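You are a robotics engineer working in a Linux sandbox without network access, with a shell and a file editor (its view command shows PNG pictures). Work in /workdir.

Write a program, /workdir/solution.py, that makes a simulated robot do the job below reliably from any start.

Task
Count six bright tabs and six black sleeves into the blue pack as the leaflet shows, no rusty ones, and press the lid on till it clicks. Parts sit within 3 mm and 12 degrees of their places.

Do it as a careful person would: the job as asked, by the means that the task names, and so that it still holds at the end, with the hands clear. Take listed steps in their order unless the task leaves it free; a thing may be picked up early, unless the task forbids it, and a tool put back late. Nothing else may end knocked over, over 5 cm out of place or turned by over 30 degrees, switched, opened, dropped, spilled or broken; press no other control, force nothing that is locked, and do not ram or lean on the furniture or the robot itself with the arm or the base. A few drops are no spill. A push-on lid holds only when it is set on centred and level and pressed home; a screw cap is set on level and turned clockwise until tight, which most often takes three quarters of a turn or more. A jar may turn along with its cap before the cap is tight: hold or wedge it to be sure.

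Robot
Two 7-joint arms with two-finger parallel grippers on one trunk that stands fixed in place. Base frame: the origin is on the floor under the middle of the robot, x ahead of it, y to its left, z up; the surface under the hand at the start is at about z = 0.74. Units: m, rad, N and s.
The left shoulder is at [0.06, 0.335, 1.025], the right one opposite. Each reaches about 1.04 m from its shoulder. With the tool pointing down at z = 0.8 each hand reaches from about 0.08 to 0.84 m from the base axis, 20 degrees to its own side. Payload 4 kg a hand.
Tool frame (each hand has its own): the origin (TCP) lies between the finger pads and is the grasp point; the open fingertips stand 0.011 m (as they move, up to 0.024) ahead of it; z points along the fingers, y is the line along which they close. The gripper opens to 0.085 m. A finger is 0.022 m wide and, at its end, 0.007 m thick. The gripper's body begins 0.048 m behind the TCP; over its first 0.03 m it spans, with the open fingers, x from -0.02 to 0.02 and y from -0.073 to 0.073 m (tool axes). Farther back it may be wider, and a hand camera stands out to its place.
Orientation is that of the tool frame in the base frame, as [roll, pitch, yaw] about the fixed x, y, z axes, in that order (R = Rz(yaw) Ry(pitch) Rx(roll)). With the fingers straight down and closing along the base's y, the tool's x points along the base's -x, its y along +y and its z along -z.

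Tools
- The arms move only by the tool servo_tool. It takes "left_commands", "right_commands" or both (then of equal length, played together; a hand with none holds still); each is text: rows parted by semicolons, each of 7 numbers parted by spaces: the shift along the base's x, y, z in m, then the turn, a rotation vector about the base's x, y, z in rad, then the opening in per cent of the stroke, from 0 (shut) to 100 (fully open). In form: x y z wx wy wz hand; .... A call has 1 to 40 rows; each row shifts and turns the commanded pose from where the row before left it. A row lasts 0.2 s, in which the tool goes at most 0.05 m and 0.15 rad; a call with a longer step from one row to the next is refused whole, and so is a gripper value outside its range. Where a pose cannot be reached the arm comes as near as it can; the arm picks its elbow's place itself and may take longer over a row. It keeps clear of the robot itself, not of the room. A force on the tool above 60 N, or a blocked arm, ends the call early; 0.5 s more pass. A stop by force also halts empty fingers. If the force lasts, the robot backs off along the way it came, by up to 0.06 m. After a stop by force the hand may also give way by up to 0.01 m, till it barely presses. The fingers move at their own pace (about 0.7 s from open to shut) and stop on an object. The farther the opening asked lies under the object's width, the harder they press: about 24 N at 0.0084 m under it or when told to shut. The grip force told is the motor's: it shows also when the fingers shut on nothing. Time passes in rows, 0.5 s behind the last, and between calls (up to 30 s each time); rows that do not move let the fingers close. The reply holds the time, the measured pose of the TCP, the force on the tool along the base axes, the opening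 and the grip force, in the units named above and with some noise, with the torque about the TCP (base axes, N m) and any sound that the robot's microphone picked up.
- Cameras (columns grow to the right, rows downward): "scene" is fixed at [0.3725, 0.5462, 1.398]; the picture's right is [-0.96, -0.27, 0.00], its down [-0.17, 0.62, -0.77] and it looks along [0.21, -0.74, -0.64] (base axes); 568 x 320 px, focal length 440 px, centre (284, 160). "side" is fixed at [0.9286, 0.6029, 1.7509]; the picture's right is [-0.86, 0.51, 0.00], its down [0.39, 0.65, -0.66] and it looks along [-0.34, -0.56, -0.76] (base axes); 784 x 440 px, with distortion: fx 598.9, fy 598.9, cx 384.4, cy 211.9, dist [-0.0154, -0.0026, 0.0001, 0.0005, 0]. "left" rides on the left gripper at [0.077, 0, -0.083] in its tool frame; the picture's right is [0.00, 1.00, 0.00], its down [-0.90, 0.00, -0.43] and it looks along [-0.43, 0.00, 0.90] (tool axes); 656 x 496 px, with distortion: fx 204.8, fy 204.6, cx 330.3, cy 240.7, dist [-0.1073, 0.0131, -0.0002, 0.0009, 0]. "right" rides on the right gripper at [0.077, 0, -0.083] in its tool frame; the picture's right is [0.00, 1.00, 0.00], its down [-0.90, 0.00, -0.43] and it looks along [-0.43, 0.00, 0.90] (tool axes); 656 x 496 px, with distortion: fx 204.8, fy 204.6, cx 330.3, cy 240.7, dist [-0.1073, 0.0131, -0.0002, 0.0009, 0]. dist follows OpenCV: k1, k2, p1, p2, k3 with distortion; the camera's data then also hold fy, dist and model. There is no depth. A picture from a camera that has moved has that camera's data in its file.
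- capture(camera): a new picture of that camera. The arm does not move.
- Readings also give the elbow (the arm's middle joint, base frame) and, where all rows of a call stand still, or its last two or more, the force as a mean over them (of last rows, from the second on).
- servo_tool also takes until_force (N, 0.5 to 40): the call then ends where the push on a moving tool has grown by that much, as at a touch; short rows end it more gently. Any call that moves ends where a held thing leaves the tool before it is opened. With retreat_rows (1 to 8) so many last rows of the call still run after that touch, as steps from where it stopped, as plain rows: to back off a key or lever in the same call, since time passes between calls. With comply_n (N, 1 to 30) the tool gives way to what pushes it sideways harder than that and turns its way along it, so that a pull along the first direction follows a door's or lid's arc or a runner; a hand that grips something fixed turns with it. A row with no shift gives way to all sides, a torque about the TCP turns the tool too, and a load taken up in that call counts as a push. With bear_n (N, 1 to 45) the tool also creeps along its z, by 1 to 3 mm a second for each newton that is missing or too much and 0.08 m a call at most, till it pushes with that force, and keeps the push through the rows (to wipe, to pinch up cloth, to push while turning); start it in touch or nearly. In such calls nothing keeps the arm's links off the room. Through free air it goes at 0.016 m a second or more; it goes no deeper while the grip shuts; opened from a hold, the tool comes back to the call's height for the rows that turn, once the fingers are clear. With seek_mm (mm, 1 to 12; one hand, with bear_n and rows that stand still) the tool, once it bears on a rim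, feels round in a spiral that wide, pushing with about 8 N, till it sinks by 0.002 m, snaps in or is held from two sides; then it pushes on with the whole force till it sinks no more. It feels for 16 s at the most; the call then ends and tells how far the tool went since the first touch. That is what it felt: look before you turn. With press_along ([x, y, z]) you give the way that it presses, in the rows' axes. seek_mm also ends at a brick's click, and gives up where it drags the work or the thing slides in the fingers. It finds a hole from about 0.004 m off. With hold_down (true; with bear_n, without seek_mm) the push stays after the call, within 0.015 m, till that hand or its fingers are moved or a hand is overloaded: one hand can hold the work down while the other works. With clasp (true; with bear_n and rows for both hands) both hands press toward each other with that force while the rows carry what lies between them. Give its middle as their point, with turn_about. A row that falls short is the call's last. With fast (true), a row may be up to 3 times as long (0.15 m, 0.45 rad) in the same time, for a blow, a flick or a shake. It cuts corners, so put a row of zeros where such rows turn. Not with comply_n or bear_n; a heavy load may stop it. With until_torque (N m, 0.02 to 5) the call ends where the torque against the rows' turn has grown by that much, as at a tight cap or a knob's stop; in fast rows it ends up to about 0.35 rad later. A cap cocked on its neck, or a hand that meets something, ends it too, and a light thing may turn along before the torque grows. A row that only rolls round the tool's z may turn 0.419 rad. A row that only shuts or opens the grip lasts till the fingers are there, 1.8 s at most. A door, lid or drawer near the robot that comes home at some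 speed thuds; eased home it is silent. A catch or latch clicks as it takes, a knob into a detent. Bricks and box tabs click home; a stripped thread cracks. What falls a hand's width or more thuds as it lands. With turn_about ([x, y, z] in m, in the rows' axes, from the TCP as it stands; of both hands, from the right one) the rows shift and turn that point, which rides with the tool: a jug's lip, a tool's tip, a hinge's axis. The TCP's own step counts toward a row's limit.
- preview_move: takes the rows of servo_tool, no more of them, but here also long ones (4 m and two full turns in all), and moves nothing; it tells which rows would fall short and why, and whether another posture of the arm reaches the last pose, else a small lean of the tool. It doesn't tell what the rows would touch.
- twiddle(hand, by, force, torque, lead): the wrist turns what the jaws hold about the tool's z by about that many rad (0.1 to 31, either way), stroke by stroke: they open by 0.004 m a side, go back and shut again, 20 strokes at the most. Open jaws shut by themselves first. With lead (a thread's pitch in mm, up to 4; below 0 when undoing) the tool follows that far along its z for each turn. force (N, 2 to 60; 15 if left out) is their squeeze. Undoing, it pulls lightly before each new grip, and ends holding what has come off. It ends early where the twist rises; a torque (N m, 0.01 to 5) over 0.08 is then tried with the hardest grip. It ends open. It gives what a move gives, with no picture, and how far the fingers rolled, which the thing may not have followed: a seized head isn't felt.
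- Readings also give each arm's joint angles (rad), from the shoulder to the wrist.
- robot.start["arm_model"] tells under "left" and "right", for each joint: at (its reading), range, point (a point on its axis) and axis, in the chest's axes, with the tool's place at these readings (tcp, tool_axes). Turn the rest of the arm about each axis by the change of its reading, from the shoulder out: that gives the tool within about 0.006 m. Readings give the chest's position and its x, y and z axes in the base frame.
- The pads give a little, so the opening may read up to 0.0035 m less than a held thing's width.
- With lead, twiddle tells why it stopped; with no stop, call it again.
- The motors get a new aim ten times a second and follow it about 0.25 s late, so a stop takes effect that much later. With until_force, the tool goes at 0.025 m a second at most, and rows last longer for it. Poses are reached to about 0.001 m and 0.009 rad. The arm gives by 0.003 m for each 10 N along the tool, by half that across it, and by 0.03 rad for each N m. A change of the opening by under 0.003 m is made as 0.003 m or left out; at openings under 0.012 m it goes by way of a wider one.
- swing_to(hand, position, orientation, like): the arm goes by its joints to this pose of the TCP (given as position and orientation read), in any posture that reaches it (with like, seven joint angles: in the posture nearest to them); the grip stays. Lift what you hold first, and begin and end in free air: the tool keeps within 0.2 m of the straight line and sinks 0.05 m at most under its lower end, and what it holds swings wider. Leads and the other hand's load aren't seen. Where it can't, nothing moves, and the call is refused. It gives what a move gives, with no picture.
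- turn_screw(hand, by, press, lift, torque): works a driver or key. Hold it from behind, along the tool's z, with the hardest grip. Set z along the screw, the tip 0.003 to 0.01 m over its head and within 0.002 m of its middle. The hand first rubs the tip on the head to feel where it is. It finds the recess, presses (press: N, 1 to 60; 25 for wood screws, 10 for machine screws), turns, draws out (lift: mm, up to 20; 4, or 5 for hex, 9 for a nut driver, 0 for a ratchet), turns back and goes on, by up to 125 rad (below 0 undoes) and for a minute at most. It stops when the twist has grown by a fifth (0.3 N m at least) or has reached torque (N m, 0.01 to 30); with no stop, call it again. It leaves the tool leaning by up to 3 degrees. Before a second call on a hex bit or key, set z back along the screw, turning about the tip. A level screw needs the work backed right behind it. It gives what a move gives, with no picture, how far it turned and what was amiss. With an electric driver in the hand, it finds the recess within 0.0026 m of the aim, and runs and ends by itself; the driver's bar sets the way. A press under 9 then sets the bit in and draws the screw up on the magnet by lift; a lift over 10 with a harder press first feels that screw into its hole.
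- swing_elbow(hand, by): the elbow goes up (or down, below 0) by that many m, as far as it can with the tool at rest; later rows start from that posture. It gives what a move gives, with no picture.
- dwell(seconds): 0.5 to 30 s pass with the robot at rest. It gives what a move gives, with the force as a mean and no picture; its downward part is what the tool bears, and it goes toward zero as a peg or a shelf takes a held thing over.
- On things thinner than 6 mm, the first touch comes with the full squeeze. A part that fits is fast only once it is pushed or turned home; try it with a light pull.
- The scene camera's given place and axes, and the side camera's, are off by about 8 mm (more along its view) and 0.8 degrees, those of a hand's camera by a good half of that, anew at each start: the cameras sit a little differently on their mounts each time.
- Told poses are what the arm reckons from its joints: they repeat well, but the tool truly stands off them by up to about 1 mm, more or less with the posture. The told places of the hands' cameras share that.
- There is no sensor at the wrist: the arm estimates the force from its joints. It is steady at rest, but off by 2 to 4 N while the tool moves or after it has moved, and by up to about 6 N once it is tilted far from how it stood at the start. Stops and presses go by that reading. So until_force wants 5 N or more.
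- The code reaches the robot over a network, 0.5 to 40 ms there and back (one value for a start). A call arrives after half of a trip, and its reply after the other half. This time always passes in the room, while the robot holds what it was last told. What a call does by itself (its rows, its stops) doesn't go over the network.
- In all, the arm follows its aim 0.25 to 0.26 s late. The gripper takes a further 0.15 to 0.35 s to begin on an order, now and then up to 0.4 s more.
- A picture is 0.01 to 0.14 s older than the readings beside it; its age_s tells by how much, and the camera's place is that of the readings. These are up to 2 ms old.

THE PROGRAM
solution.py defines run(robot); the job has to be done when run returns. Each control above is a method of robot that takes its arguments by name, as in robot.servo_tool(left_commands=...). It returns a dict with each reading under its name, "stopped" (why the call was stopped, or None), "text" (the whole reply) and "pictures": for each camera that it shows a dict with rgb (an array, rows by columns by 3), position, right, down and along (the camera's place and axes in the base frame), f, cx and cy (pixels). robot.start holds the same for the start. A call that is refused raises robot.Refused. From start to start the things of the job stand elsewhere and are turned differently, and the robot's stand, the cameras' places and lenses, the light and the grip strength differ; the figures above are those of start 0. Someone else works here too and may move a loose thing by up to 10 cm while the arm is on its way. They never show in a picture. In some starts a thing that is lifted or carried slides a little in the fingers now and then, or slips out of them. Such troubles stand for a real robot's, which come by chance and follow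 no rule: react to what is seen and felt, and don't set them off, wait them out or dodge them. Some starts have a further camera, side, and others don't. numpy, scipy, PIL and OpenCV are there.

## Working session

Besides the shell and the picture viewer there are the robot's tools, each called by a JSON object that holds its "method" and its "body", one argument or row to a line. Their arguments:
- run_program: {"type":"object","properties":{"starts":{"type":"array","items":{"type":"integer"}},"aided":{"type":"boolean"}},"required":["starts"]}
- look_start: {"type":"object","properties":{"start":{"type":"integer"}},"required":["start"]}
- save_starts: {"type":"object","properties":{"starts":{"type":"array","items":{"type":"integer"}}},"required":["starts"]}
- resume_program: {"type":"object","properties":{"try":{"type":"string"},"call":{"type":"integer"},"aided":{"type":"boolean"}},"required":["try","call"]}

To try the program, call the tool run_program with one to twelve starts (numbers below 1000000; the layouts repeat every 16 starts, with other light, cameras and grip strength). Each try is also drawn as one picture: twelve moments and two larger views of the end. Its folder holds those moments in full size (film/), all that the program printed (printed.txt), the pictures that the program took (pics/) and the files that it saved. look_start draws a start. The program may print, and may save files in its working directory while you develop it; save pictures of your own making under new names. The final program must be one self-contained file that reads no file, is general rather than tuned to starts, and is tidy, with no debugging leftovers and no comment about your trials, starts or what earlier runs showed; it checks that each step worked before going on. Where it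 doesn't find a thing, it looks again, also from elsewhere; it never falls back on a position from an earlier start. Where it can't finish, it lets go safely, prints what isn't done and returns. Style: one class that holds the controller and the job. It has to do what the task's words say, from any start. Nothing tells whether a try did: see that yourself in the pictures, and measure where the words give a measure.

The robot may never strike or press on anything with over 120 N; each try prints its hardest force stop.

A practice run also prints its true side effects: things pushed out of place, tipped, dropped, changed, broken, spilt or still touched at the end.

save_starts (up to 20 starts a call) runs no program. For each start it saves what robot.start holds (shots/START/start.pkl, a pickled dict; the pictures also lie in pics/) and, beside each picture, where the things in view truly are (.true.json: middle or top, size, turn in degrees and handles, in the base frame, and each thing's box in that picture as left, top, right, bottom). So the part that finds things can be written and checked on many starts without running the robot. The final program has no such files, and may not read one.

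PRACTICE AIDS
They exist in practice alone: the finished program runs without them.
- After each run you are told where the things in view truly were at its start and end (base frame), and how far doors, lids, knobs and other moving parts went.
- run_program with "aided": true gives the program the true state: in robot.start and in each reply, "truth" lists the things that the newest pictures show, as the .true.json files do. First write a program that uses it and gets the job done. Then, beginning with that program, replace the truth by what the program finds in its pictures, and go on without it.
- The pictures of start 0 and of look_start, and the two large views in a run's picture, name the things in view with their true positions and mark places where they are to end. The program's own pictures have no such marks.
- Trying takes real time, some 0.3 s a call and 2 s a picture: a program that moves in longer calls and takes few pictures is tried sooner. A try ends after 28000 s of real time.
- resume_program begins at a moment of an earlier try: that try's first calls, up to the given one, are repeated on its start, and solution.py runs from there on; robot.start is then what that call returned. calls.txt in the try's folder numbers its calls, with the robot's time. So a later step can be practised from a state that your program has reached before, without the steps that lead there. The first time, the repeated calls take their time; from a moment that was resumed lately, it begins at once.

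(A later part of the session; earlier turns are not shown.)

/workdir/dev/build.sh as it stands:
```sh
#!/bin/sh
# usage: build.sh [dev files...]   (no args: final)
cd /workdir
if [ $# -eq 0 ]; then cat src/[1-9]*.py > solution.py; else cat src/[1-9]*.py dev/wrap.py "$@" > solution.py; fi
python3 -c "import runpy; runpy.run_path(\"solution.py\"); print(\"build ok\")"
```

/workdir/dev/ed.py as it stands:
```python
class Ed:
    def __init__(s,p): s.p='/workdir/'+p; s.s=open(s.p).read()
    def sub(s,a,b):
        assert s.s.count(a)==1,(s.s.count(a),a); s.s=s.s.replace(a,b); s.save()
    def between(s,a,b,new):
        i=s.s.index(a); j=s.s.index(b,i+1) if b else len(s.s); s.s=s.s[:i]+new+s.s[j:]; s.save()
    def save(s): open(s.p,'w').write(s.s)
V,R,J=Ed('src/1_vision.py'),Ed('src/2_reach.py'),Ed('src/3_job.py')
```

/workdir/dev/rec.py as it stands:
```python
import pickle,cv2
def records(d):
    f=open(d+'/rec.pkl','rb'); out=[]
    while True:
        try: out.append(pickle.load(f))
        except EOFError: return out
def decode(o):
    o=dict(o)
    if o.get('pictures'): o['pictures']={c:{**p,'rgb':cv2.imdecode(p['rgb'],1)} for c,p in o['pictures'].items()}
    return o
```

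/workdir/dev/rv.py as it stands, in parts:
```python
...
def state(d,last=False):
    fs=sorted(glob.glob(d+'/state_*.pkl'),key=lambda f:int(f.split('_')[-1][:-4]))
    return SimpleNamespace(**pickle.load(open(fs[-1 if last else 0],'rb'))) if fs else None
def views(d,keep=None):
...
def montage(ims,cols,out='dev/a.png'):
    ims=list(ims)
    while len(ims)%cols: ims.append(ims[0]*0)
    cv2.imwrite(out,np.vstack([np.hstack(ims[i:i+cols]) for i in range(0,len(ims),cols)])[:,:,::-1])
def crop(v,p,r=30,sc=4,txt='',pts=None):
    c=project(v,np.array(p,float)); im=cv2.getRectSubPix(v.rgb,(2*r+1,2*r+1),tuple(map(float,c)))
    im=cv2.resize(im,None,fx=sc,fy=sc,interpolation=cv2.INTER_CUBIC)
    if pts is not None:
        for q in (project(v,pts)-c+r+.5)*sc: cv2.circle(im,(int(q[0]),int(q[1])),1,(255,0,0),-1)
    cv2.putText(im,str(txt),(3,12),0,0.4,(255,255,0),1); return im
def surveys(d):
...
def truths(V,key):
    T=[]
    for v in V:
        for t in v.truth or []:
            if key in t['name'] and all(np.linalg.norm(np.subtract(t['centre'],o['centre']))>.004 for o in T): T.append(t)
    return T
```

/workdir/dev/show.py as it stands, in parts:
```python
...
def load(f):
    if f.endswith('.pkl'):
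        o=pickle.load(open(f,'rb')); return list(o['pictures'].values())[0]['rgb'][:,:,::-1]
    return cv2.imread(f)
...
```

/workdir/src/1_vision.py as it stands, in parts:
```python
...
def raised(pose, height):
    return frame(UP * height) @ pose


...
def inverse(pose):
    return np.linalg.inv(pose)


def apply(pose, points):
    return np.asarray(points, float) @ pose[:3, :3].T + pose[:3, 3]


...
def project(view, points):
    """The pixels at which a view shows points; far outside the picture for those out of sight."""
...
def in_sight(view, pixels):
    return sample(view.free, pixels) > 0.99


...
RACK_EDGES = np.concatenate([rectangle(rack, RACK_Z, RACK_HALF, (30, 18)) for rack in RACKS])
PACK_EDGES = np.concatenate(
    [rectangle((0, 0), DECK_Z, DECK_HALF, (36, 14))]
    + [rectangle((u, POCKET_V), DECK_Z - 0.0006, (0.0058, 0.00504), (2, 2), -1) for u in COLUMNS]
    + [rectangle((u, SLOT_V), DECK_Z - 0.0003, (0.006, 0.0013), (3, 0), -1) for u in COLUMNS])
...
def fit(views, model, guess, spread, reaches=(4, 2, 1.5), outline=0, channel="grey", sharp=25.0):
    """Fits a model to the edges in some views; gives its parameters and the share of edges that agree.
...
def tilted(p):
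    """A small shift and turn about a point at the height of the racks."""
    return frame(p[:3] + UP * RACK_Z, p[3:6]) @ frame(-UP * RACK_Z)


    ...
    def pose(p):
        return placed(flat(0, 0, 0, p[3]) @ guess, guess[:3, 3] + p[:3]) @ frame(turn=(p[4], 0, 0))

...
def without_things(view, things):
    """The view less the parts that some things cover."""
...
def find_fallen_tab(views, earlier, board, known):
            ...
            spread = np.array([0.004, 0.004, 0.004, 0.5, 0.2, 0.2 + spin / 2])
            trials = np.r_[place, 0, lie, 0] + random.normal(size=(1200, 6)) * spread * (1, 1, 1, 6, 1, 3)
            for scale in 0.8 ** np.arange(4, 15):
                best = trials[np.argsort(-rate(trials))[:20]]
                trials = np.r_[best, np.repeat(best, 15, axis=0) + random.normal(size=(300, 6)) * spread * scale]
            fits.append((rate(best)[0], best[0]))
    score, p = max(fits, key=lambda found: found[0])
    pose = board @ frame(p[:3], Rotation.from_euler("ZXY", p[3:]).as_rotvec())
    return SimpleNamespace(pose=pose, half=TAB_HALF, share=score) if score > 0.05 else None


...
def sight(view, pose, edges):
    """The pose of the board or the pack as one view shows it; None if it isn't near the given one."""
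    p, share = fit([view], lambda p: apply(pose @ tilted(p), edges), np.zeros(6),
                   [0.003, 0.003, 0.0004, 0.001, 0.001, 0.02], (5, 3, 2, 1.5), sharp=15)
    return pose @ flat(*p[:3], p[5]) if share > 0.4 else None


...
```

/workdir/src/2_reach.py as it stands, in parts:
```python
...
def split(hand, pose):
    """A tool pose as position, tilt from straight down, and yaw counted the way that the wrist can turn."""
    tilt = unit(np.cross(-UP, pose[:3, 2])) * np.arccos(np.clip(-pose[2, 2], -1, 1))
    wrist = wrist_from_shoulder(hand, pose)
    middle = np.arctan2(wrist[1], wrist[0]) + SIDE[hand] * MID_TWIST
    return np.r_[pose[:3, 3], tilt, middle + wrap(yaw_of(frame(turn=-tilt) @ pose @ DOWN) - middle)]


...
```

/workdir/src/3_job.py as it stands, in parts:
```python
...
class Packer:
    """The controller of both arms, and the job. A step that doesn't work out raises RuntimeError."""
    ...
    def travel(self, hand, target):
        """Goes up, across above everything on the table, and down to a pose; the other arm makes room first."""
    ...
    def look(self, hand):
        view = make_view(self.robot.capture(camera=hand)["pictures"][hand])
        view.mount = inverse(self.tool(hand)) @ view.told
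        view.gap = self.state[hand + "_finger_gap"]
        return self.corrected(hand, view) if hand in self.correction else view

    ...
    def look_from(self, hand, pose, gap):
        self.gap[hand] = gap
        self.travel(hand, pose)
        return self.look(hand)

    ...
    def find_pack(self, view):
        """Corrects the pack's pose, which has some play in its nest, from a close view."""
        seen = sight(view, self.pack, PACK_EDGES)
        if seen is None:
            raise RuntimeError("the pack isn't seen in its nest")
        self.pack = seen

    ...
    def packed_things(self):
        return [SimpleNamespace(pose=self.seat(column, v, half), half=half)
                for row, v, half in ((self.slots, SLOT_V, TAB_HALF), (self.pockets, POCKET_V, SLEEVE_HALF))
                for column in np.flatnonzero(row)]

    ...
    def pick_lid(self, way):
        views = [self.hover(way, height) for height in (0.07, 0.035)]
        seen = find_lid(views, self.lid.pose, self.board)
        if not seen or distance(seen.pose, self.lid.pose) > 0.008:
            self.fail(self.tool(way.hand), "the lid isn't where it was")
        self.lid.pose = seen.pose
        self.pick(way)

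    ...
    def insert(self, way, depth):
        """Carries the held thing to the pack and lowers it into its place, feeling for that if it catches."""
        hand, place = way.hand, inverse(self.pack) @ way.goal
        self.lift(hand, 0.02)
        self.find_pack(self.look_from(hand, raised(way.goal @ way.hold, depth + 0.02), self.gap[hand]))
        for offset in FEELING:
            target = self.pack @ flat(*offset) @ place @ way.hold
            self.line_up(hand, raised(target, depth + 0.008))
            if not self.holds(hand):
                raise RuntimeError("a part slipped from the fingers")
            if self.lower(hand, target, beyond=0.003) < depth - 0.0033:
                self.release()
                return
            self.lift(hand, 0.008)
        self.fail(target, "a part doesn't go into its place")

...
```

```bash
cd /workdir && grep -n -m1 -B22 '^!!' runs/017_start43/log.txt | cut -c1-200; cat > dev/t32.py <<'E'
exec(open('dev/rv.py').read())
ims=[]
for d in sorted(glob.glob(sys.argv[1])):
    L=open(d+'/log.txt').read().split('\n'); ns=[]; on=0
    for l in L:
        if l.startswith('> pick_lid'): on=1
        elif on==1 and l.startswith('> insert'): on=2
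        elif on==1 and l.startswith('> set_down'): on=0
        elif on==2 and ' capture ' in l: ns.append(int(l.split()[0][1:])); on=0
    ns=ns[:1]; V=views(d,ns); st=state(d,True)
    for n in ns:
        v=V[n]
        p, share = fit([v], lambda p: apply(st.pack @ tilted(p), PACK_EDGES), np.zeros(6),[0.003, 0.003, 0.0004, 0.001, 0.001, 0.02], (5, 3, 2, 1.5), sharp=15)
        print(d,n,p*1000,share,in_sight(v,project(v,apply(st.pack,PACK_EDGES[:,0]))).sum())
        im=v.rgb.copy(); im[v.free<.5]//=2
        ims.append(cv2.resize(im[180:380,180:480],None,fx=2,fy=2))
montage(ims,2)
E
python3 dev/t32.py 'runs/017*'
```

```text
441-= packed (-59.1,-43.1,762,y1,t0)
442-> step
443-> pick_lid right cost1.6 lean0/0 (331.9,-37.7,756.0,y112 s0.43)
444-> park left
445-  #286 servo l t=486.2 [0.3994, 0.2696, 1.0007] F [0.4, -0.3, -0.6] gap 0.085 0.1   
446-  #287 servo r t=488.9 [0.6999, -0.3149, 0.8409] F [0.4, -1.2, 0.1] gap 0.0722 0.1   
447-  #288 capture right 
448-  #289 servo r t=490.1 [0.7007, -0.3154, 0.8069] F [2.1, -1.7, 0.6] gap 0.0722 0.0   
449-  #290 capture right 
450-> pick right cost1.6 lean0/0 (332.4,-36.5,756.3,y112 s0.43)
451-  #291 servo r t=492.3 [0.7013, -0.3149, 0.792] F [1.4, -0.1, 0.6] gap 0.0722 0.0   
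452-  #292 servo r t=493.2 [0.7011, -0.3164, 0.7924] F [1.2, -0.8, -0.4] gap 0.0722 0.0   
453-  #293 servo r t=494.1 [0.7023, -0.3145, 0.7929] F [1.3, -1.1, -0.2] gap 0.0722 0.1   
454-  #294 servo r t=495.0 [0.7016, -0.3162, 0.7927] F [1.6, -0.2, 0.4] gap 0.0722 0.1   
455-  #295 servo r t=497.1 [0.701, -0.316, 0.7715] F [1.5, -1.4, 1.3] gap 0.0722 0.1 {'until_force': 6}  
456-= left -0.5
457-  #296 servo r t=499.1 [0.7011, -0.3158, 0.7726] F [1.31, -1.04, 2.16] gap 0.0538 16.5   
458-= lid (332.4,-36.5,756.3,y112 s0.43) (332.9,-37.0,756,y-68,t0)
459-> insert right cost1.6 lean0/0 (332.4,-36.5,756.3,y112 s0.43)
460-  #297 servo r t=500.6 [0.7016, -0.3162, 0.7916] F [1.1, -0.8, 1.5] gap 0.0534 16.3   
461-  #298 servo r t=503.9 [0.6803, 0.0173, 0.8135] F [-0.2, -0.3, -0.5] gap 0.0566 21.5   
462-  #299 capture right 
463:!! step the pack isn't seen in its nest
runs/017_start36 302 [-0.    0.    0.2  -0.01  0.02  0.4 ] 0.4230724472242097 120
runs/017_start39 293 [0.01 0.01 0.12 0.01 0.01 0.41] 0.4604719082514445 120
runs/017_start43 299 [-0.78 -0.8   0.05  0.01  0.   -5.03] 0.2873273320712041 134
runs/017_start44 362 [ 0.    0.02  0.07 -0.   -0.06  1.13] 0.4498012616380077 138
```

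View /workdir/runs/017_start44/film.png

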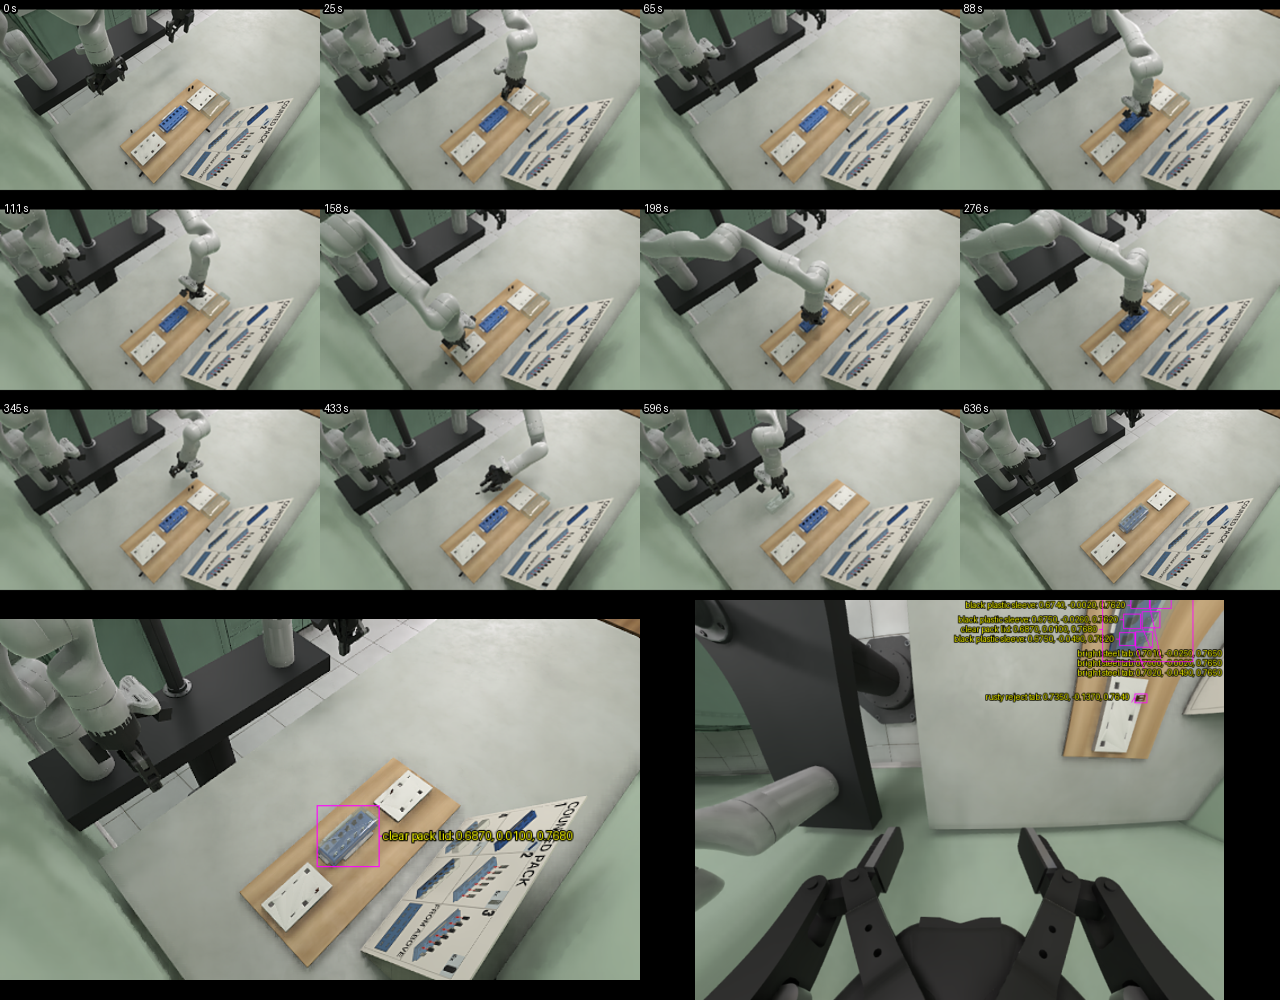

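```bash
cd /workdir && cat > dev/t33.py <<'E'
# shares of pack sightings (insert hover, inspect) and rack sightings
exec(open('dev/rv.py').read())
for d in sorted(glob.glob(sys.argv[1])):
    L=open(d+'/log.txt').read().split('\n'); A=[];B=[];C=[]; on=0; last=None; k=0
    for l in L:
        if ' capture ' in l:
            last=int(l.split()[0][1:])
            if on==1: A.append(last); on=2
            elif on==2: B.append(last); on=0
        elif l.startswith('> insert'): on=1
        elif l.startswith('!!'): on=0
        elif l.startswith('> pick ') and 's0.00' in l: C.append(last)
    st=state(d,True); V=views(d,A[:13]+B+C)
    def sh(v,pose,E): return fit([v], lambda p: apply(pose @ tilted(p), E), np.zeros(6),[0.003, 0.003, 0.0004, 0.001, 0.001, 0.02], (5, 3, 2, 1.5), sharp=15)[1]
    print(d); print(' hover',np.array([sh(V[n],st.pack,PACK_EDGES) for n in A[:13]])); print(' insp ',np.array([sh(V[n],st.pack,PACK_EDGES) for n in B])); print(' rack ',np.array([sh(V[n],st.board,RACK_EDGES) for n in C]))
E
python3 dev/t33.py 'runs/017*'; grep -h '^= left' runs/017_start{36,39,44}/log.txt | tr '\n' ' ' | sed 's/= left//g'
```

```text
runs/017_start36
 hover [0.92 0.83 0.81 0.94 0.7  0.74 0.8  0.77 0.84 0.85 0.63 0.7  0.42]
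 insp  [0.88 0.79 0.78 0.83 0.65 0.62 0.88 0.77 0.77 0.72 0.56 0.71]
 rack  [1. 1. 1. 1. 1. 1.]
runs/017_start39
 hover [0.93 0.78 0.77 0.91 0.61 0.7  0.75 0.62 0.7  0.73 0.74 0.67 0.46]
 insp  [0.72 0.69 0.7  0.72 0.65 0.67 0.7  0.72 0.61 0.61 0.58 0.65]
 rack  [1. 1. 1. 1. 1. 1.]
runs/017_start43
 hover [0.9  0.83 0.73 0.88 0.82 0.81 0.66 0.73 0.66 0.62 0.52 0.66 0.29]
 insp  [0.72 0.7  0.67 0.71 0.67 0.67 0.86 0.78 0.48 0.51 0.58 0.69]
 rack  [1. 1. 1. 1. 1. 1.]
runs/017_start44
 hover [0.96 0.87 0.82 0.85 0.77 0.77 0.77 0.75 0.71 0.65 0.62 0.74 0.45]
 insp  [0.71 0.66 0.68 0.73 0.67 0.68 0.7  0.71 0.62 0.61 0.61 0.66]
 rack  [1. 1. 1. 1. 1. 1.]
 0.2  0.3  -0.2  -0.6  -0.6  8.7  -0.1  -0.2  1.3  -0.1  -0.2  0.9  1.2  -0.4  0.3  -0.2  0.3  -0.1  0.1  -0.5  0.1  0.2  0.6  -0.2  0.0  0.1  -0.9  -0.3  0.5  -0.4  3.4  -1.0  0.0  -0.1  -0.7  -1.0  -0.4  -0.1  -0.1  -0.0  -0.0  -0.1  0.0  0.7  -0.3  -0.4  -0.5  -0.5  -0.3  8.0  -0.5  -0.7  -0.5  0.2  0.2  -0.4  -0.3  -0.0  -1.2  -0.3  0.2  -0.2  3.0  0.1  -0.1  0.2  -0.0  -0.1  -0.2  0.2  0.0  1.0  -0.7  9.7  7.7  9.6  9.9  -0.1  -0.2  -0.2  0.5  8.9  10.7  0.5  -0.5  7.9  -0.6  -0.5  -0.2  0.3  0.5  0.3  0.8  0.2  -1.0  0.4  0.5  -1.1  -0.5  -0.2  -0.2  -0.3  0.3  -0.7  0.5  0.3  2.0  -0.4 
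```

```bash
cd /workdir && cat > dev/t33.py <<'E'
# shares of pack sightings (insert hover, inspect) with the packed parts masked
exec(open('dev/rv.py').read())
for d in sorted(glob.glob(sys.argv[1])):
    L=open(d+'/log.txt').read().split('\n'); A=[];B=[]; on=0; last=None
    for l in L:
        if ' capture ' in l:
            last=int(l.split()[0][1:])
            if on==1: A.append(last); on=2
            elif on==2: B.append(last); on=0
        elif l.startswith('> insert'): on=1
        elif l.startswith('!!'): on=0
    st=state(d,True); V=views(d,A[:13]+B)
    S={int(f.split('_')[-1][:-4]):pickle.load(open(f,'rb')) for f in glob.glob(d+'/state_*.pkl')}
    def sh(n,mask):
        c=Packer.__new__(Packer); vars(c).update(S[max(k for k in S if k<n)])
        v=without_things(V[n],c.packed_things()) if mask else V[n]
        p,s=fit([v], lambda p: apply(c.pack @ tilted(p), PACK_EDGES), np.zeros(6),[0.003, 0.003, 0.0004, 0.001, 0.001, 0.02], (5, 3, 2, 1.5), sharp=15)
        return np.r_[p[:2]*1000,s]
    print(d)
    for name,N in (('hover',A[:13]),('insp',B)):
        a=np.array([sh(n,0) for n in N]); b=np.array([sh(n,1) for n in N])
        print(' ',name,b[:,2],'max shift',np.abs(a-b)[:12,:2].max(axis=0))
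E
python3 dev/t33.py 'runs/017*'; grep -n "def put_lid_on" -A22 dev/src_v1/*job*.py | head -50
```

```text
runs/017_start36
  hover [0.92 0.84 0.85 0.94 0.84 0.89 0.88 0.87 0.9  0.93 0.81 0.85 0.57] max shift [0.08 0.08]
  insp [0.88 0.78 0.81 0.87 0.74 0.72 0.92 0.79 0.8  0.81 0.62 0.71] max shift [0.15 0.09]
runs/017_start39
  hover [0.91 0.8  0.82 0.92 0.9  0.83 0.85 0.86 0.82 0.86 0.87 0.83 0.56] max shift [0.05 0.05]
  insp [0.72 0.7  0.73 0.76 0.75 0.78 0.79 0.83 0.73 0.74 0.6  0.69] max shift [0.14 0.04]
runs/017_start43
  hover [0.89 0.88 0.78 0.95 0.95 0.93 0.82 0.84 0.79 0.74 0.65 0.85 0.41] max shift [0.08 0.18]
  insp [0.72 0.73 0.7  0.78 0.77 0.75 0.94 0.89 0.56 0.58 0.6  0.78] max shift [0.08 0.11]
runs/017_start44
  hover [0.94 0.9  0.87 0.94 0.85 0.86 0.86 0.89 0.85 0.76 0.78 0.82 0.55] max shift [0.1  0.17]
  insp [0.71 0.67 0.71 0.8  0.74 0.77 0.75 0.82 0.7  0.65 0.62 0.71] max shift [0.11 0.09]
385:    def put_lid_on(self):
386-        if not self.lid:
387-            raise RuntimeError("the lid wasn't found")
388-        way = self.plan(self.lid, LID_GRASPS, dict.fromkeys(SIDE, turned([self.pack @ flat(0, 0, LID_SEAT_Z + LID_HALF[2])], 2)), 0.072)
389-        if way:
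390-            self.pick_lid(way)
391-            self.sounds = ""
392-            self.insert(way, self.lid, DECK_Z - LID_SEAT_Z)
393-            self.press_lid(way.hand)
394-            return
395-        way = self.plan(self.lid, LID_FETCH_GRASPS, dict.fromkeys(SIDE, turned(self.free_spots(self.lid, LID_HALF[2]), 2)), 0.072)
396-        if not way:
397-            raise RuntimeError("the lid is out of reach")
398-        self.pick_lid(way)
399-        self.set_down(way, self.lid)
400-
401-    def press_lid(self, hand):
402-        self.grip(hand, 0)
403-        top = within_reach(hand, self.pack @ aimed((0, 0, LID_SEAT_Z + 2 * LID_HALF[2]), np.pi / 2 * (1 + SIDE[hand])))
404-        self.move(hand, raised(top, 0.008))
405-        self.lower(hand, top, beyond=0.004)
406-        for force in (15, 30, 45):
407-            self.play(hand, np.zeros((8, 6)), bear_n=force, press_along=[0, 0, -1])
```

```bash
cd /workdir && cat > /tmp/e.py <<'E'
exec(open('/workdir/dev/ed.py').read())
J.sub("seen = sight(view, self.pack, PACK_EDGES)","seen = sight(without_things(view, self.packed_things()), self.pack, PACK_EDGES)")
J.sub('''        self.find_pack(self.look_from(hand, raised(way.goal @ way.hold, depth + 0.02), self.gap[hand]))
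''','''        self.travel(hand, raised(way.goal @ way.hold, depth + 0.02))
        if way.thing is not self.lid:
            self.find_pack(self.look(hand))
''')
J.sub('''        if way:
            self.pick_lid(way)
            self.sounds = ""
''','''        if way:
            place = inverse(self.pack) @ way.goal
            self.find_pack(self.look_from(way.hand, raised(way.goal @ way.hold, 0.03), way.gap))
            way.goal = self.pack @ place
            self.pick_lid(way)
            self.sounds = ""
''')
E
python3 /tmp/e.py; grep -v '^  #' runs/017_start44/log.txt | grep -v '^> \(step\|pack_part\|park\|tour\|refit\)' | cut -c1-170
```

```text
> let_go
> take_stock
> look_for_lid
= stock bRbbbbRb 000000000000 (-201.1,-84.0,759.2,y109 s1.00) (187.0,-124.8,750.5,y87 s1.00) (297.0,-30.9,750.5,y128 s0.99) (-176.1,-86.9,759.2,y167 s0.96) (-70.7,121.4,7
> pick left cost1.3 lean0/0 (-239.0,-36.1,764.1,y0 s0.00)
= left -0.1
> insert left cost1.3 lean0/0 (-239.0,-36.1,764.1,y0 s0.00)
= left 0.2
= packed (-11.4,-15.9,765,y-0,t0)
> pick left cost1.6 lean0/0 (-131.0,-36.1,763.9,y-0 s0.00)
= left -0.0
> insert left cost1.6 lean0/0 (-131.0,-36.1,763.9,y-0 s0.00)
= left -0.1
= packed (-35.4,-15.4,765,y-0,t0)
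> pick left cost2.8 lean0/0 (-185.2,14.2,764.1,y-0 s0.00)
= left -0.2
> insert left cost2.8 lean0/0 (-185.2,14.2,764.1,y-0 s0.00)
= left 0.2
= packed (-58.4,-15.9,765,y-0,t0)
> pick right cost2.6 lean6/6 (203.2,-34.7,764.0,y-0 s0.00)
= left 0.0
> insert right cost2.6 lean6/6 (203.2,-34.7,764.0,y-0 s0.00)
= left 1.0
= packed (11.6,-15.4,765,y-0,t0)
> pick right cost1.8 lean0/0 (167.4,-34.5,764.1,y-0 s0.00)
= left -0.7
> insert right cost1.8 lean0/0 (167.4,-34.5,764.1,y-0 s0.00)
= left 9.7
= left 7.7
= left 9.6
= left 9.9
= left -0.1
= packed (32.6,-15.9,765,y-0,t0)
> pick right cost2.0 lean0/0 (221.0,15.2,763.8,y-0 s0.00)
= left -0.2
> insert right cost2.0 lean0/0 (221.0,15.2,763.8,y-0 s0.00)
= left -0.2
= packed (56.6,-15.5,765,y-0,t0)
> look_down_on (187.0,-124.8,750.5,y87 s1.00) right
= refit (187.6,-124.7,750.5,y85 s1.00) (186.2,-124.4,750,y87,t0)
= refit (187.3,-124.4,750.5,y91 s1.00) (186.2,-124.4,750,y87,t0)
> pick right cost2.6 lean0/0 (187.3,-124.4,750.5,y85 s1.00)
= left 0.5
> insert right cost2.6 lean0/0 (187.3,-124.4,750.5,y85 s1.00)
= left 8.9
= left 10.7
= left 0.5
= packed (10.0,-42.4,762,y181,t0)
> look_down_on (297.0,-30.9,750.5,y128 s0.99) right
= refit (297.4,-30.6,750.5,y154 s1.00) (296.3,-30.9,750,y-27,t0)
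= refit (296.6,-30.4,750.5,y154 s1.00) (296.3,-30.9,750,y-27,t0)
> pick right cost2.5 lean0/0 (296.6,-30.4,750.5,y154 s0.99)
= left -0.5
> insert right cost2.5 lean0/0 (296.6,-30.4,750.5,y154 s0.99)
= left 7.9
= left -0.6
= packed (36.0,-42.0,762,y-1,t0)
> look_down_on (-176.1,-86.9,759.2,y167 s0.96) left
= refit (-175.8,-88.3,759.2,y168 s1.00) (-176.1,-87.2,759,y-12,t0)
= refit (-175.9,-88.3,759.2,y167 s1.00) (-176.1,-87.2,759,y-12,t0)
> pick left cost2.6 lean0/0 (-175.9,-88.3,759.2,y168 s0.96)
= left -0.5
> insert left cost2.6 lean0/0 (-175.9,-88.3,759.2,y168 s0.96)
= left -0.2
= packed (-12.0,-42.9,762,y-0,t0)
> look_down_on (-201.1,-84.0,759.2,y109 s1.00) left
= refit (-200.9,-85.1,759.2,y107 s1.00) (-201.0,-84.6,759,y106,t0)
= refit (-200.9,-85.0,759.2,y103 s1.00) (-201.0,-84.6,759,y106,t0)
> pick left cost2.4 lean0/0 (-200.9,-85.0,759.2,y107 s1.00)
= left 0.3
> insert left cost2.4 lean0/0 (-200.9,-85.0,759.2,y107 s1.00)
= left 0.5
= packed (-35.0,-42.4,762,y-1,t0)
= refit (-71.4,119.8,744.0,y88 L1.00 s0.69) (-71.3,121.5,744,y179,t90)
> pick left cost7.2 lean26/26 (-71.4,119.8,744.0,y88 L1.00 s0.86)
= left 0.3
> set_down left cost7.2 lean26/26 (-71.4,119.8,744.0,y88 L1.00 s0.86)
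= left 0.8
= refit (-49.4,-194.3,744.0,y148 L1.00 s1.00) (-50.5,-193.1,744,y239,t90)
> pick left cost6.1 lean54/36 (-49.4,-194.3,744.0,y148 L1.00 s0.86)
= left 0.2
> set_down left cost6.1 lean54/36 (-49.4,-194.3,744.0,y148 L1.00 s0.86)
= left -1.0
> look_down_on (-100.0,-195.0,750.5,y-120 s0.86) left
= refit (-96.2,-197.3,750.5,y133 s1.00) (-96.6,-196.0,750,y-48,t0)
= refit (-96.2,-197.3,750.5,y132 s1.00) (-96.6,-196.0,750,y-48,t0)
> pick left cost2.3 lean0/0 (-96.2,-197.3,750.5,y133 s0.86)
= left 0.4
> insert left cost2.3 lean0/0 (-96.2,-197.3,750.5,y133 s0.86)
= left 0.5
= packed (-58.1,-42.9,762,y-0,t0)
= refit (280.9,46.8,744.0,y10 L1.00 s0.80) (281.1,46.4,744,y99,t90)
> pick right cost2.0 lean0/0 (280.9,46.8,744.0,y10 L1.00 s0.78)
= left -1.1
> set_down right cost2.0 lean0/0 (280.9,46.8,744.0,y10 L1.00 s0.78)
= left -0.5
= refit (-0.6,-194.2,744.0,y30 L1.00 s1.00) (-0.5,-194.2,744,y120,t90)
> pick right cost6.1 lean54/36 (-0.6,-194.2,744.0,y30 L1.00 s0.78)
= left -0.2
> set_down right cost6.1 lean54/36 (-0.6,-194.2,744.0,y30 L1.00 s0.78)
= left -0.2
> look_down_on (100.0,-195.0,750.5,y120 s0.78) right
= refit (100.1,-195.2,750.5,y176 s1.00) (99.5,-195.5,750,y175,t0)
= refit (99.5,-195.5,750.5,y176 s1.00) (99.5,-195.5,750,y175,t0)
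> pick right cost2.1 lean0/0 (99.5,-195.5,750.5,y176 s0.78)
= left -0.3
> insert right cost2.1 lean0/0 (99.5,-195.5,750.5,y176 s0.78)
= left 0.3
= packed (59.0,-42.5,762,y179,t0)
> pick_lid left cost2.6 lean5/5 (-194.7,68.1,764.4,y-3 s0.89)
> pick left cost2.6 lean5/5 (-194.8,67.5,765.2,y-3 s0.89)
= left -0.7
= lid (-194.8,67.5,765.2,y-3 s0.89) (-195.6,68.3,765,y178,t0)
> set_down left cost2.6 lean5/5 (-194.8,67.5,765.2,y-3 s0.89)
= left 0.5
> pick_lid left cost1.0 lean0/0 (50.0,-220.0,756.0,y-0 s0.89)
> pick left cost1.0 lean0/0 (49.9,-221.1,756.6,y0 s0.89)
= left 0.3
= lid (49.9,-221.1,756.6,y0 s0.89) (49.0,-219.3,756,y180,t0)
> insert left cost1.0 lean0/0 (49.9,-221.1,756.6,y0 s0.89)
= left 2.0
> press_lid left
= left -0.4
> let_go
```

```bash
cd /workdir && sed -i 's/if score > 0.05 else None/if score > 0.1 else None/' src/1_vision.py && sh dev/build.sh && awk 'length>120' solution.py | head
```

```text
build ok
                    cost += max(effort(hand, pose) for pose in poses) + 0.05 * len(poses) + 300 * np.hypot(*hold[::2, 3])
```

{"method": "run_program", "body": {
  "starts": [59,48]
}}

```text
start 59: the program ran to its end; ended at 644 s after 393 calls; force stops 0; side effects: none; picture: runs/018_start59/film.png
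truly, at the start (base frame, m): bright steel tab middle [0.654, 0.254, 0.764], turned -85.0 degrees; black plastic sleeve middle [0.593, 0.233, 0.759], turned 65.0 degrees; black plastic sleeve middle [0.576, 0.156, 0.745], turned 98.0 degrees; bright steel tab middle [0.709, 0.205, 0.764], turned -85.0 degrees; black plastic sleeve middle [0.611, 0.326, 0.75], turned -107.0 degrees; black plastic sleeve middle [0.595, -0.111, 0.75], turned 66.0 degrees; black plastic sleeve middle [0.658, -0.094, 0.759], turned 73.0 degrees; black plastic sleeve middle [0.851, -0.152, 0.75], turned 115.0 degrees; clear pack lid middle [0.701, -0.316, 0.756], turned -153.0 degrees; rusty reject tab middle [0.66, 0.182, 0.764], turned -85.0 degrees; blue pack middle [0.68, 0.016, 0.755], turned -85.0 degrees
truly, at the end (base frame, m): bright steel tab middle [0.692, 0.03, 0.765], turned -85.0 degrees; black plastic sleeve middle [0.664, 0.027, 0.762], turned 95.0 degrees; bright steel tab middle [0.69, 0.053, 0.765], turned -85.0 degrees; black plastic sleeve middle [0.671, -0.044, 0.762], turned -85.0 degrees; bright steel tab middle [0.688, 0.076, 0.765], turned -85.0 degrees; black plastic sleeve middle [0.662, 0.051, 0.762], turned -85.0 degrees; black plastic sleeve middle [0.667, 0.003, 0.762], turned 93.0 degrees; bright steel tab middle [0.696, -0.018, 0.765], turned -85.0 degrees; bright steel tab middle [0.694, 0.006, 0.765], turned -85.0 degrees; black plastic sleeve middle [0.668, -0.02, 0.762], turned 95.0 degrees; black plastic sleeve middle [0.66, 0.073, 0.762], turned -85.0 degrees; bright steel tab middle [0.696, -0.041, 0.765], turned -85.0 degrees; clear pack lid middle [0.678, 0.016, 0.768], turned -85.0 degrees; rusty reject tab middle [0.66, 0.182, 0.764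], turned -85.0 degrees; rusty reject tab middle [0.737, -0.128, 0.764], turned -85.0 degrees; blue pack middle [0.678, 0.016, 0.755], turned -85.0 degrees
Setback: a part slipped from the fingers.
Setback: a sleeve isn't where it was.
Done: six tabs and six sleeves are packed, and the lid clicked.

start 48: the program ran to its end; ended at 1908 s after 1078 calls; force stops 1, the hardest at 60 N; side effects: none; picture: runs/018_start48/film.png
truly, at the start (base frame, m): black plastic sleeve middle [0.746, 0.126, 0.759], turned 126.0 degrees; black plastic sleeve middle [0.511, -0.006, 0.75], turned -22.0 degrees; black plastic sleeve middle [0.579, 0.15, 0.759], turned -87.0 degrees; black plastic sleeve middle [0.761, -0.034, 0.75], turned -63.0 degrees; bright steel tab middle [0.592, -0.247, 0.764], turned -93.0 degrees; bright steel tab middle [0.59, -0.283, 0.764], turned -93.0 degrees; black plastic sleeve middle [0.56, -0.292, 0.759], turned -106.0 degrees; black plastic sleeve middle [0.524, -0.158, 0.759], turned -37.0 degrees; bright steel tab middle [0.639, -0.304, 0.764], turned -93.0 degrees; clear pack lid middle [0.715, -0.154, 0.765], turned -112.0 degrees; blue pack middle [0.607, -0.08, 0.755], turned -93.0 degrees; counting work board middle [0.637, -0.082, 0.75], turned -93.0 degrees; rusty reject tab middle [0.643, -0.232, 0.764], turned -93.0 degrees; counted pack leaflet middle [0.887, -0.064, 0.873], turned -93.0 degrees
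truly, at the end (base frame, m): bright steel tab middle [0.624, -0.046, 0.765], turned -94.0 degrees; black plastic sleeve middle [0.746, 0.126, 0.759], turned 126.0 degrees; bright steel tab middle [0.621, -0.069, 0.765], turned -94.0 degrees; black plastic sleeve middle [0.511, -0.006, 0.75], turned -22.0 degrees; bright steel tab middle [0.625, -0.023, 0.765], turned -94.0 degrees; black plastic sleeve middle [0.579, 0.15, 0.759], turned -87.0 degrees; black plastic sleeve middle [0.761, -0.034, 0.75], turned -63.0 degrees; bright steel tab middle [0.523, -0.266, 0.749], turned -94.0 degrees; bright steel tab middle [0.62, -0.116, 0.765], turned -94.0 degrees; black plastic sleeve middle [0.448, 0.029, 0.75], turned -86.0 degrees; black plastic sleeve middle [0.525, -0.158, 0.759], turned -33.0 degrees; bright steel tab middle [0.62, -0.092, 0.765], turned -94.0 degrees; clear pack lid middle [0.714, -0.154, 0.765], turned -112.0 degrees; rusty reject tab middle [0.643, -0.232, 0.764], turned -93.0 degrees; rusty reject tab middle [0.612, 0.087, 0.764], turned -93.0 degrees; blue pack middle [0.607, -0.08, 0.755], turned -94.0 degrees
Setback: a part slipped from the fingers.
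Setback: no bright tab was found within reach.
Setback: the left arm fell short.
Setback: the left arm fell short.
Setback: the left arm fell short.
Setback: the left arm fell short.
Setback: the fallen tab doesn't slide.
Setback: the left arm fell short.
Setback: the left arm fell short.
Setback: the left arm fell short.
Setback: the left arm fell short.
Not done: 1 tabs and 6 sleeves are missing from the pack, and the lid isn't pressed on.
```

```bash
cd /workdir && cp solution.py dev/final_018.py && sh dev/build.sh dev/main.py && head -150 runs/018_start48/calls.txt | cut -c1-110 | sed -n '1,5p;100,110p'
```

```text
build ok
1 6.9 s swing_to
2 10.8 s swing_to
3 14.2 s servo_tool
4 14.3 s capture
5 15.9 s servo_tool
100 155.0 s capture
101 155.9 s servo_tool
102 156.9 s servo_tool
103 159.0 s servo_tool
104 160.5 s servo_tool
105 162.0 s servo_tool
106 164.6 s servo_tool
107 164.6 s capture
108 165.7 s servo_tool
109 166.6 s servo_tool
110 167.6 s servo_tool
```

View /workdir/runs/018_start48/film.png

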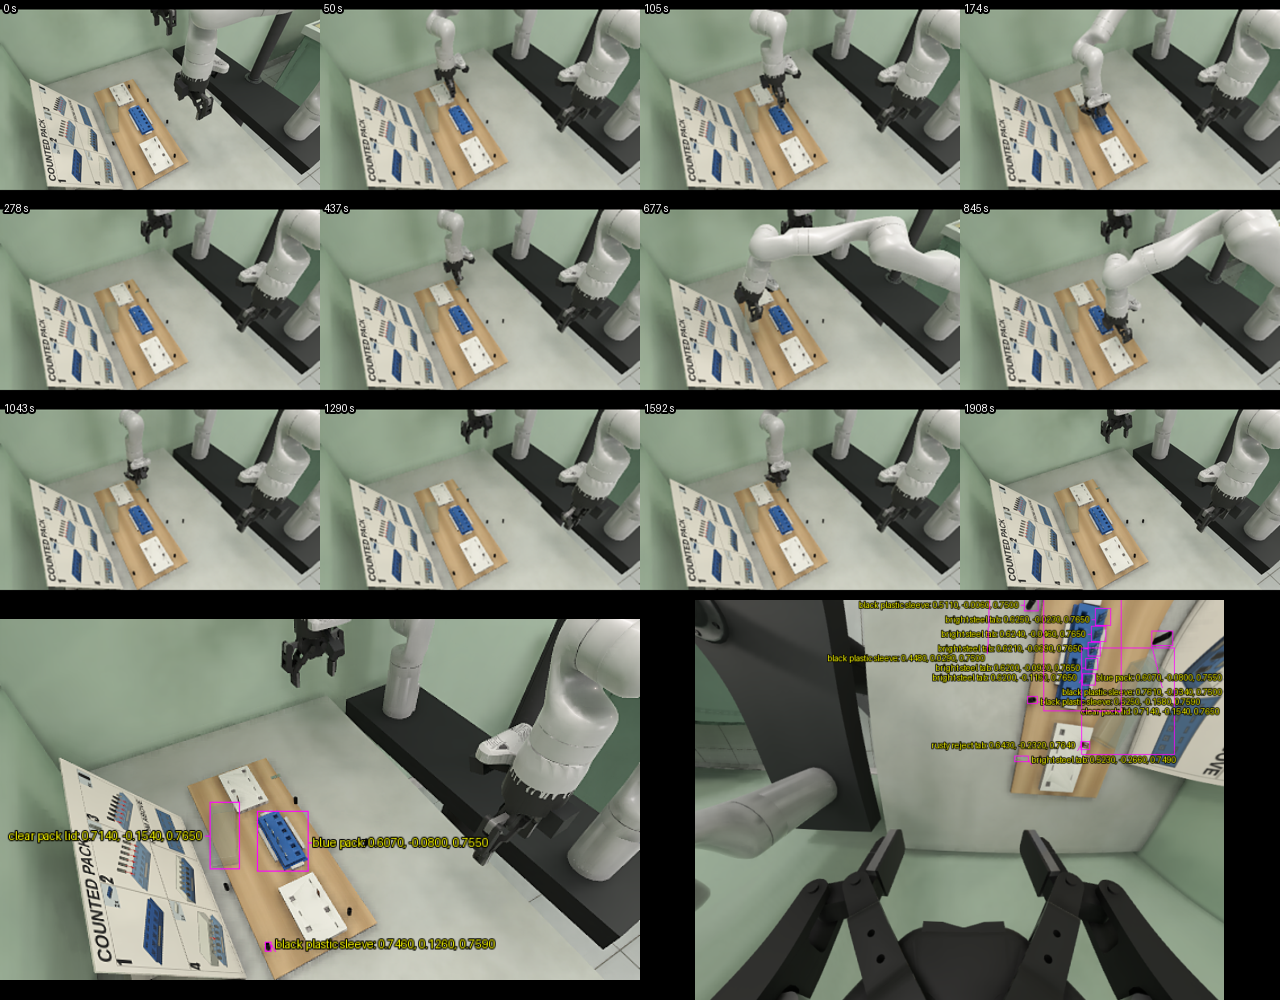

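```bash
cd /workdir && echo "MOST_STEPS = 22" > dev/cap.py && sh dev/build.sh dev/main.py dev/cap.py
```

```text
build ok
```

{"method": "run_program", "body": {
  "starts": [48],
  "aided": true
}}

```text
start 48: the program ran to its end; ended at 671 s after 439 calls; force stops 0; side effects: none; picture: runs/019_start48/film.png
truly, at the start (base frame, m): black plastic sleeve middle [0.746, 0.126, 0.759], turned 126.0 degrees; black plastic sleeve middle [0.511, -0.006, 0.75], turned -22.0 degrees; black plastic sleeve middle [0.579, 0.15, 0.759], turned -87.0 degrees; black plastic sleeve middle [0.761, -0.034, 0.75], turned -63.0 degrees; bright steel tab middle [0.592, -0.247, 0.764], turned -93.0 degrees; bright steel tab middle [0.59, -0.283, 0.764], turned -93.0 degrees; black plastic sleeve middle [0.56, -0.292, 0.759], turned -106.0 degrees; black plastic sleeve middle [0.524, -0.158, 0.759], turned -37.0 degrees; bright steel tab middle [0.639, -0.304, 0.764], turned -93.0 degrees; clear pack lid middle [0.715, -0.154, 0.765], turned -112.0 degrees; blue pack middle [0.607, -0.08, 0.755], turned -93.0 degrees; counting work board middle [0.637, -0.082, 0.75], turned -93.0 degrees; rusty reject tab middle [0.643, -0.232, 0.764], turned -93.0 degrees; counted pack leaflet middle [0.887, -0.064, 0.873], turned -93.0 degrees
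truly, at the end (base frame, m): bright steel tab middle [0.623, -0.046, 0.765], turned -94.0 degrees; black plastic sleeve middle [0.746, 0.126, 0.759], turned 126.0 degrees; bright steel tab middle [0.622, -0.07, 0.765], turned -94.0 degrees; black plastic sleeve middle [0.511, -0.006, 0.75], turned -22.0 degrees; bright steel tab middle [0.624, -0.023, 0.765], turned -93.0 degrees; black plastic sleeve middle [0.579, 0.15, 0.759], turned -87.0 degrees; black plastic sleeve middle [0.761, -0.034, 0.75], turned -63.0 degrees; bright steel tab middle [0.621, -0.094, 0.765], turned -94.0 degrees; bright steel tab middle [0.59, -0.274, 0.765], turned -128.0 degrees; black plastic sleeve middle [0.56, -0.292, 0.759], turned -106.0 degrees; black plastic sleeve middle [0.488, -0.073, 0.75], turned -40.0 degrees; bright steel tab middle [0.618, -0.118, 0.765], turned -94.0 degrees; clear pack lid middle [0.426, 0.08, 0.756], turned -93.0 degrees; rusty reject tab middle [0.643, -0.232, 0.764], turned -93.0 degrees; rusty reject tab middle [0.612, 0.087, 0.764], turned -93.0 degrees; blue pack middle [0.607, -0.081, 0.755], turned -94.0 degrees
Setback: a part slipped from the fingers.
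Setback: no bright tab was found within reach.
Setback: the fingers found nothing to hold.
Setback: the fingers found nothing to hold.
Setback: the fingers found nothing to hold.
Setback: the fingers found nothing to hold.
Setback: the fingers found nothing to hold.
Not done: 1 tabs and 6 sleeves are missing from the pack, and the lid isn't pressed on.
cpu 68
```

```bash
cd /workdir && grep -n -m1 -B14 '^!!' runs/019_start48/log.txt | cut -c1-220; grep -n -v '^  #' runs/019_start48/log.txt | grep -v ':> \(step\|pack_part\|park\|tour\|refit\|look_for\|let_go\)' | sed 's/\(= stock [a-zA-Z]* [01]*\).* lid/\1 lid/' | cut -c1-170 | sed -n '18,200p'
```

```text
123-  #89 capture right 
124-= packed (-10.2,-16.7,765,y-1,t0)
125-> step
126-  #90 servo r t=149.4 [0.5898, -0.2827, 0.8197] F [0.8, 0.9, 0.5] gap 0.0072 0.0   
127-  #91 capture right 
128-> pick right cost1.2 lean0/0 (202.9,-34.9,764.0,y0 s0.00)
129-  #92 servo r t=150.4 [0.59, -0.2824, 0.8144] F [1.7, 1.1, 0.0] gap 0.0072 0.2   
130-  #93 servo r t=152.6 [0.5901, -0.2829, 0.7946] F [0.5, 0.7, 0.9] gap 0.0072 0.1 {'until_force': 6}  
131-= left -0.2
132-  #94 servo r t=154.3 [0.5902, -0.283, 0.7946] F [0.76, 0.68, 0.85] gap 0.0007 28.2   
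133-> pack_part right cost1.2 lean0/0 (202.9,-34.9,764.0,y0 s0.00)
134-> insert right cost1.2 lean0/0 (202.9,-34.9,764.0,y0 s0.00)
135-  #95 servo r t=155.8 [0.5902, -0.283, 0.8156] F [1.3, -0.1, -0.4] gap 0.0007 28.8   
136-  #96 servo r t=156.9 [0.6008, -0.2247, 0.8305] F [0.9, -0.1, -0.3] gap 0.0 25.8  stopped in row 4 (right hand): the held thing left the tool 
137:!! step a part slipped from the fingers
128:> pick right cost1.2 lean0/0 (202.9,-34.9,764.0,y0 s0.00)
131:= left -0.2
134:> insert right cost1.2 lean0/0 (202.9,-34.9,764.0,y0 s0.00)
137:!! step a part slipped from the fingers
143:> take_stock
182:= stock bRbR 001110000000 lid (67.5,81.7,765.7,y-18 s0.77) fallen (76.3,-19.7,758.2,y-90 L-0.54 s0.17)
184:> rescue_tab
189:> pick left cost1.4 lean0/0 (-239.2,-34.1,764.6,y-0 s0.00)
192:= left -0.3
195:> insert left cost1.4 lean0/0 (-239.2,-34.1,764.6,y-0 s0.00)
201:= left 0.1
208:= packed (-34.3,-16.1,765,y-1,t0)
210:> rescue_tab
213:> pick left cost1.3 lean0/0 (-185.2,16.0,764.6,y-0 s0.00)
216:= left -0.4
219:> insert left cost1.3 lean0/0 (-185.2,16.0,764.6,y-0 s0.00)
225:= left -0.0
231:= packed (-58.3,-16.5,765,y0,t0)
233:> rescue_tab
234:> make_room no bright tab was found within reach
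235:> pick_lid right cost0.9 lean0/0 (67.5,81.7,765.7,y-18 s0.77)
242:> pick right cost0.9 lean0/0 (67.6,81.8,765.6,y-18 s0.77)
245:= left 0.3
247:= lid (67.6,81.8,765.6,y-18 s0.77) (67.2,82.0,765,y-19,t0)
248:> set_down right cost0.9 lean0/0 (67.6,81.8,765.6,y-18 s0.77)
252:= left 1.5
256:> rescue_tab
257:> make_room no bright tab was found within reach
261:= refit (80.9,-108.1,759.2,y53 s1.00) (82.3,-108.5,759,y57,t0)
262:> pick right cost0.2 lean0/0 (80.9,-108.1,759.2,y61 s0.97)
269:= left 0.2
271:> set_down right cost0.2 lean0/0 (80.9,-108.1,759.2,y61 s0.97)
275:= left -0.4
279:> rescue_tab
280:> make_room no bright tab was found within reach
281:!! step no bright tab was found within reach
285:> take_stock
326:= stock RR 111110000000 lid (-148.6,-219.7,755.7,y-0 s0.56) fallen (89.8,-107.2,759.5,y-17 L0.46 s0.16)
328:> rescue_tab
329:> pick right cost3.7 lean0/20 (89.8,-107.2,759.5,y-17 L0.46 s0.16)
336:= left 0.3
338:!! step the fingers found nothing to hold
344:> take_stock
385:= stock RR 111110000000 lid (-148.5,-219.2,755.5,y-0 s0.58) fallen (89.2,-106.8,759.9,y-20 L0.41 s0.15)
387:> rescue_tab
388:> pick right cost3.6 lean0/20 (89.2,-106.8,759.9,y-20 L0.41 s0.15)
394:= left -1.0
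396:!! step the fingers found nothing to hold
402:> take_stock
443:= stock RR 111110000000 lid (-148.5,-219.8,756.0,y0 s0.58) fallen (83.9,-106.5,753.2,y170 L0.91 s0.14)
445:> rescue_tab
446:> look_down_on (83.9,-106.5,753.2,y170 L0.91 s0.14) right
451:= flat None 
452:> pick right cost3.6 lean0/20 (83.9,-106.5,753.2,y170 L0.91 s0.14)
456:= left -0.2
458:!! step the fingers found nothing to hold
464:> take_stock
505:= stock RR 111110000000 lid (-149.2,-219.8,755.4,y-0 s0.57) fallen (89.0,-106.6,760.0,y-19 L-0.33 s0.15)
507:> rescue_tab
508:> pick right cost4.6 lean0/20 (89.0,-106.6,760.0,y-19 L-0.33 s0.15)
515:= left -0.3
517:!! step the fingers found nothing to hold
523:> take_stock
564:= stock RR 111110000000 lid (-149.3,-219.5,755.8,y0 s0.52) fallen (88.3,-106.4,760.3,y-15 L-0.40 s0.15)
566:> rescue_tab
567:> pick right cost5.0 lean0/20 (88.3,-106.4,760.3,y-15 L-0.40 s0.15)
573:= left 0.4
575:!! step the fingers found nothing to hold
581:> take_stock
622:= stock RR 111110000000 lid (-148.5,-219.4,755.9,y0 s0.58) fallen (83.8,-106.4,753.2,y167 L0.88 s0.15)
```

```bash
cd /workdir && cat > dev/t34.py <<'E'
exec(open('dev/rv.py').read())
d=sys.argv[1]; k=int(sys.argv[2]); p=eval(sys.argv[3])
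S=surveys(d); ns,st=S[k]; V=views(d,ns)
for t in truths(V.values(),'bright'): print(t['name'],apply(inverse(st.board),t['centre'])*1000,t['yaw'],t['tilt'],{k:v for k,v in t.items() if k not in('name','centre','yaw','tilt')} if t['tilt']>5 else '')
vs=sorted([v for v in V.values() if in_sight(v,project(v,np.array([p])))[0]],key=lambda v:np.linalg.norm(v.pose[:3,3]-p))[:8]
montage([crop(v,p,35,4,f'{v.n} {v.hand}') for v in vs],4)
E
python3 dev/t34.py runs/019_start48 1 "[0.59,-0.274,0.765]"
```

```text
bright steel tab [-238.51  -34.94  764.  ] -93.0 0 
bright steel tab [-131.34  -34.73  764.  ] -93.0 0 
bright steel tab [-185.33   15.23  764.  ] -93.0 0 
bright steel tab [ 12.89 -17.35 765.  ] -94.0 0 
bright steel tab [203.26 -35.36 764.  ] -93.0 0 
bright steel tab [221.38  14.78 764.  ] -93.0 0 
bright steel tab [ 36.85 -15.96 794.  ] -94.0 0 
bright steel tab [ 36.91 -16.96 765.  ] -94.0 0 
bright steel tab [-11.18 -16.74 795.  ] -94.0 0 
bright steel tab [-10.18 -16.68 765.  ] -94.0 0 
bright steel tab [194.27 -35.88 765.  ] -124.0 90 {'size': [0.01, 0.001, 0.026], 'foot_top_z': [0.76, 0.77]}
```

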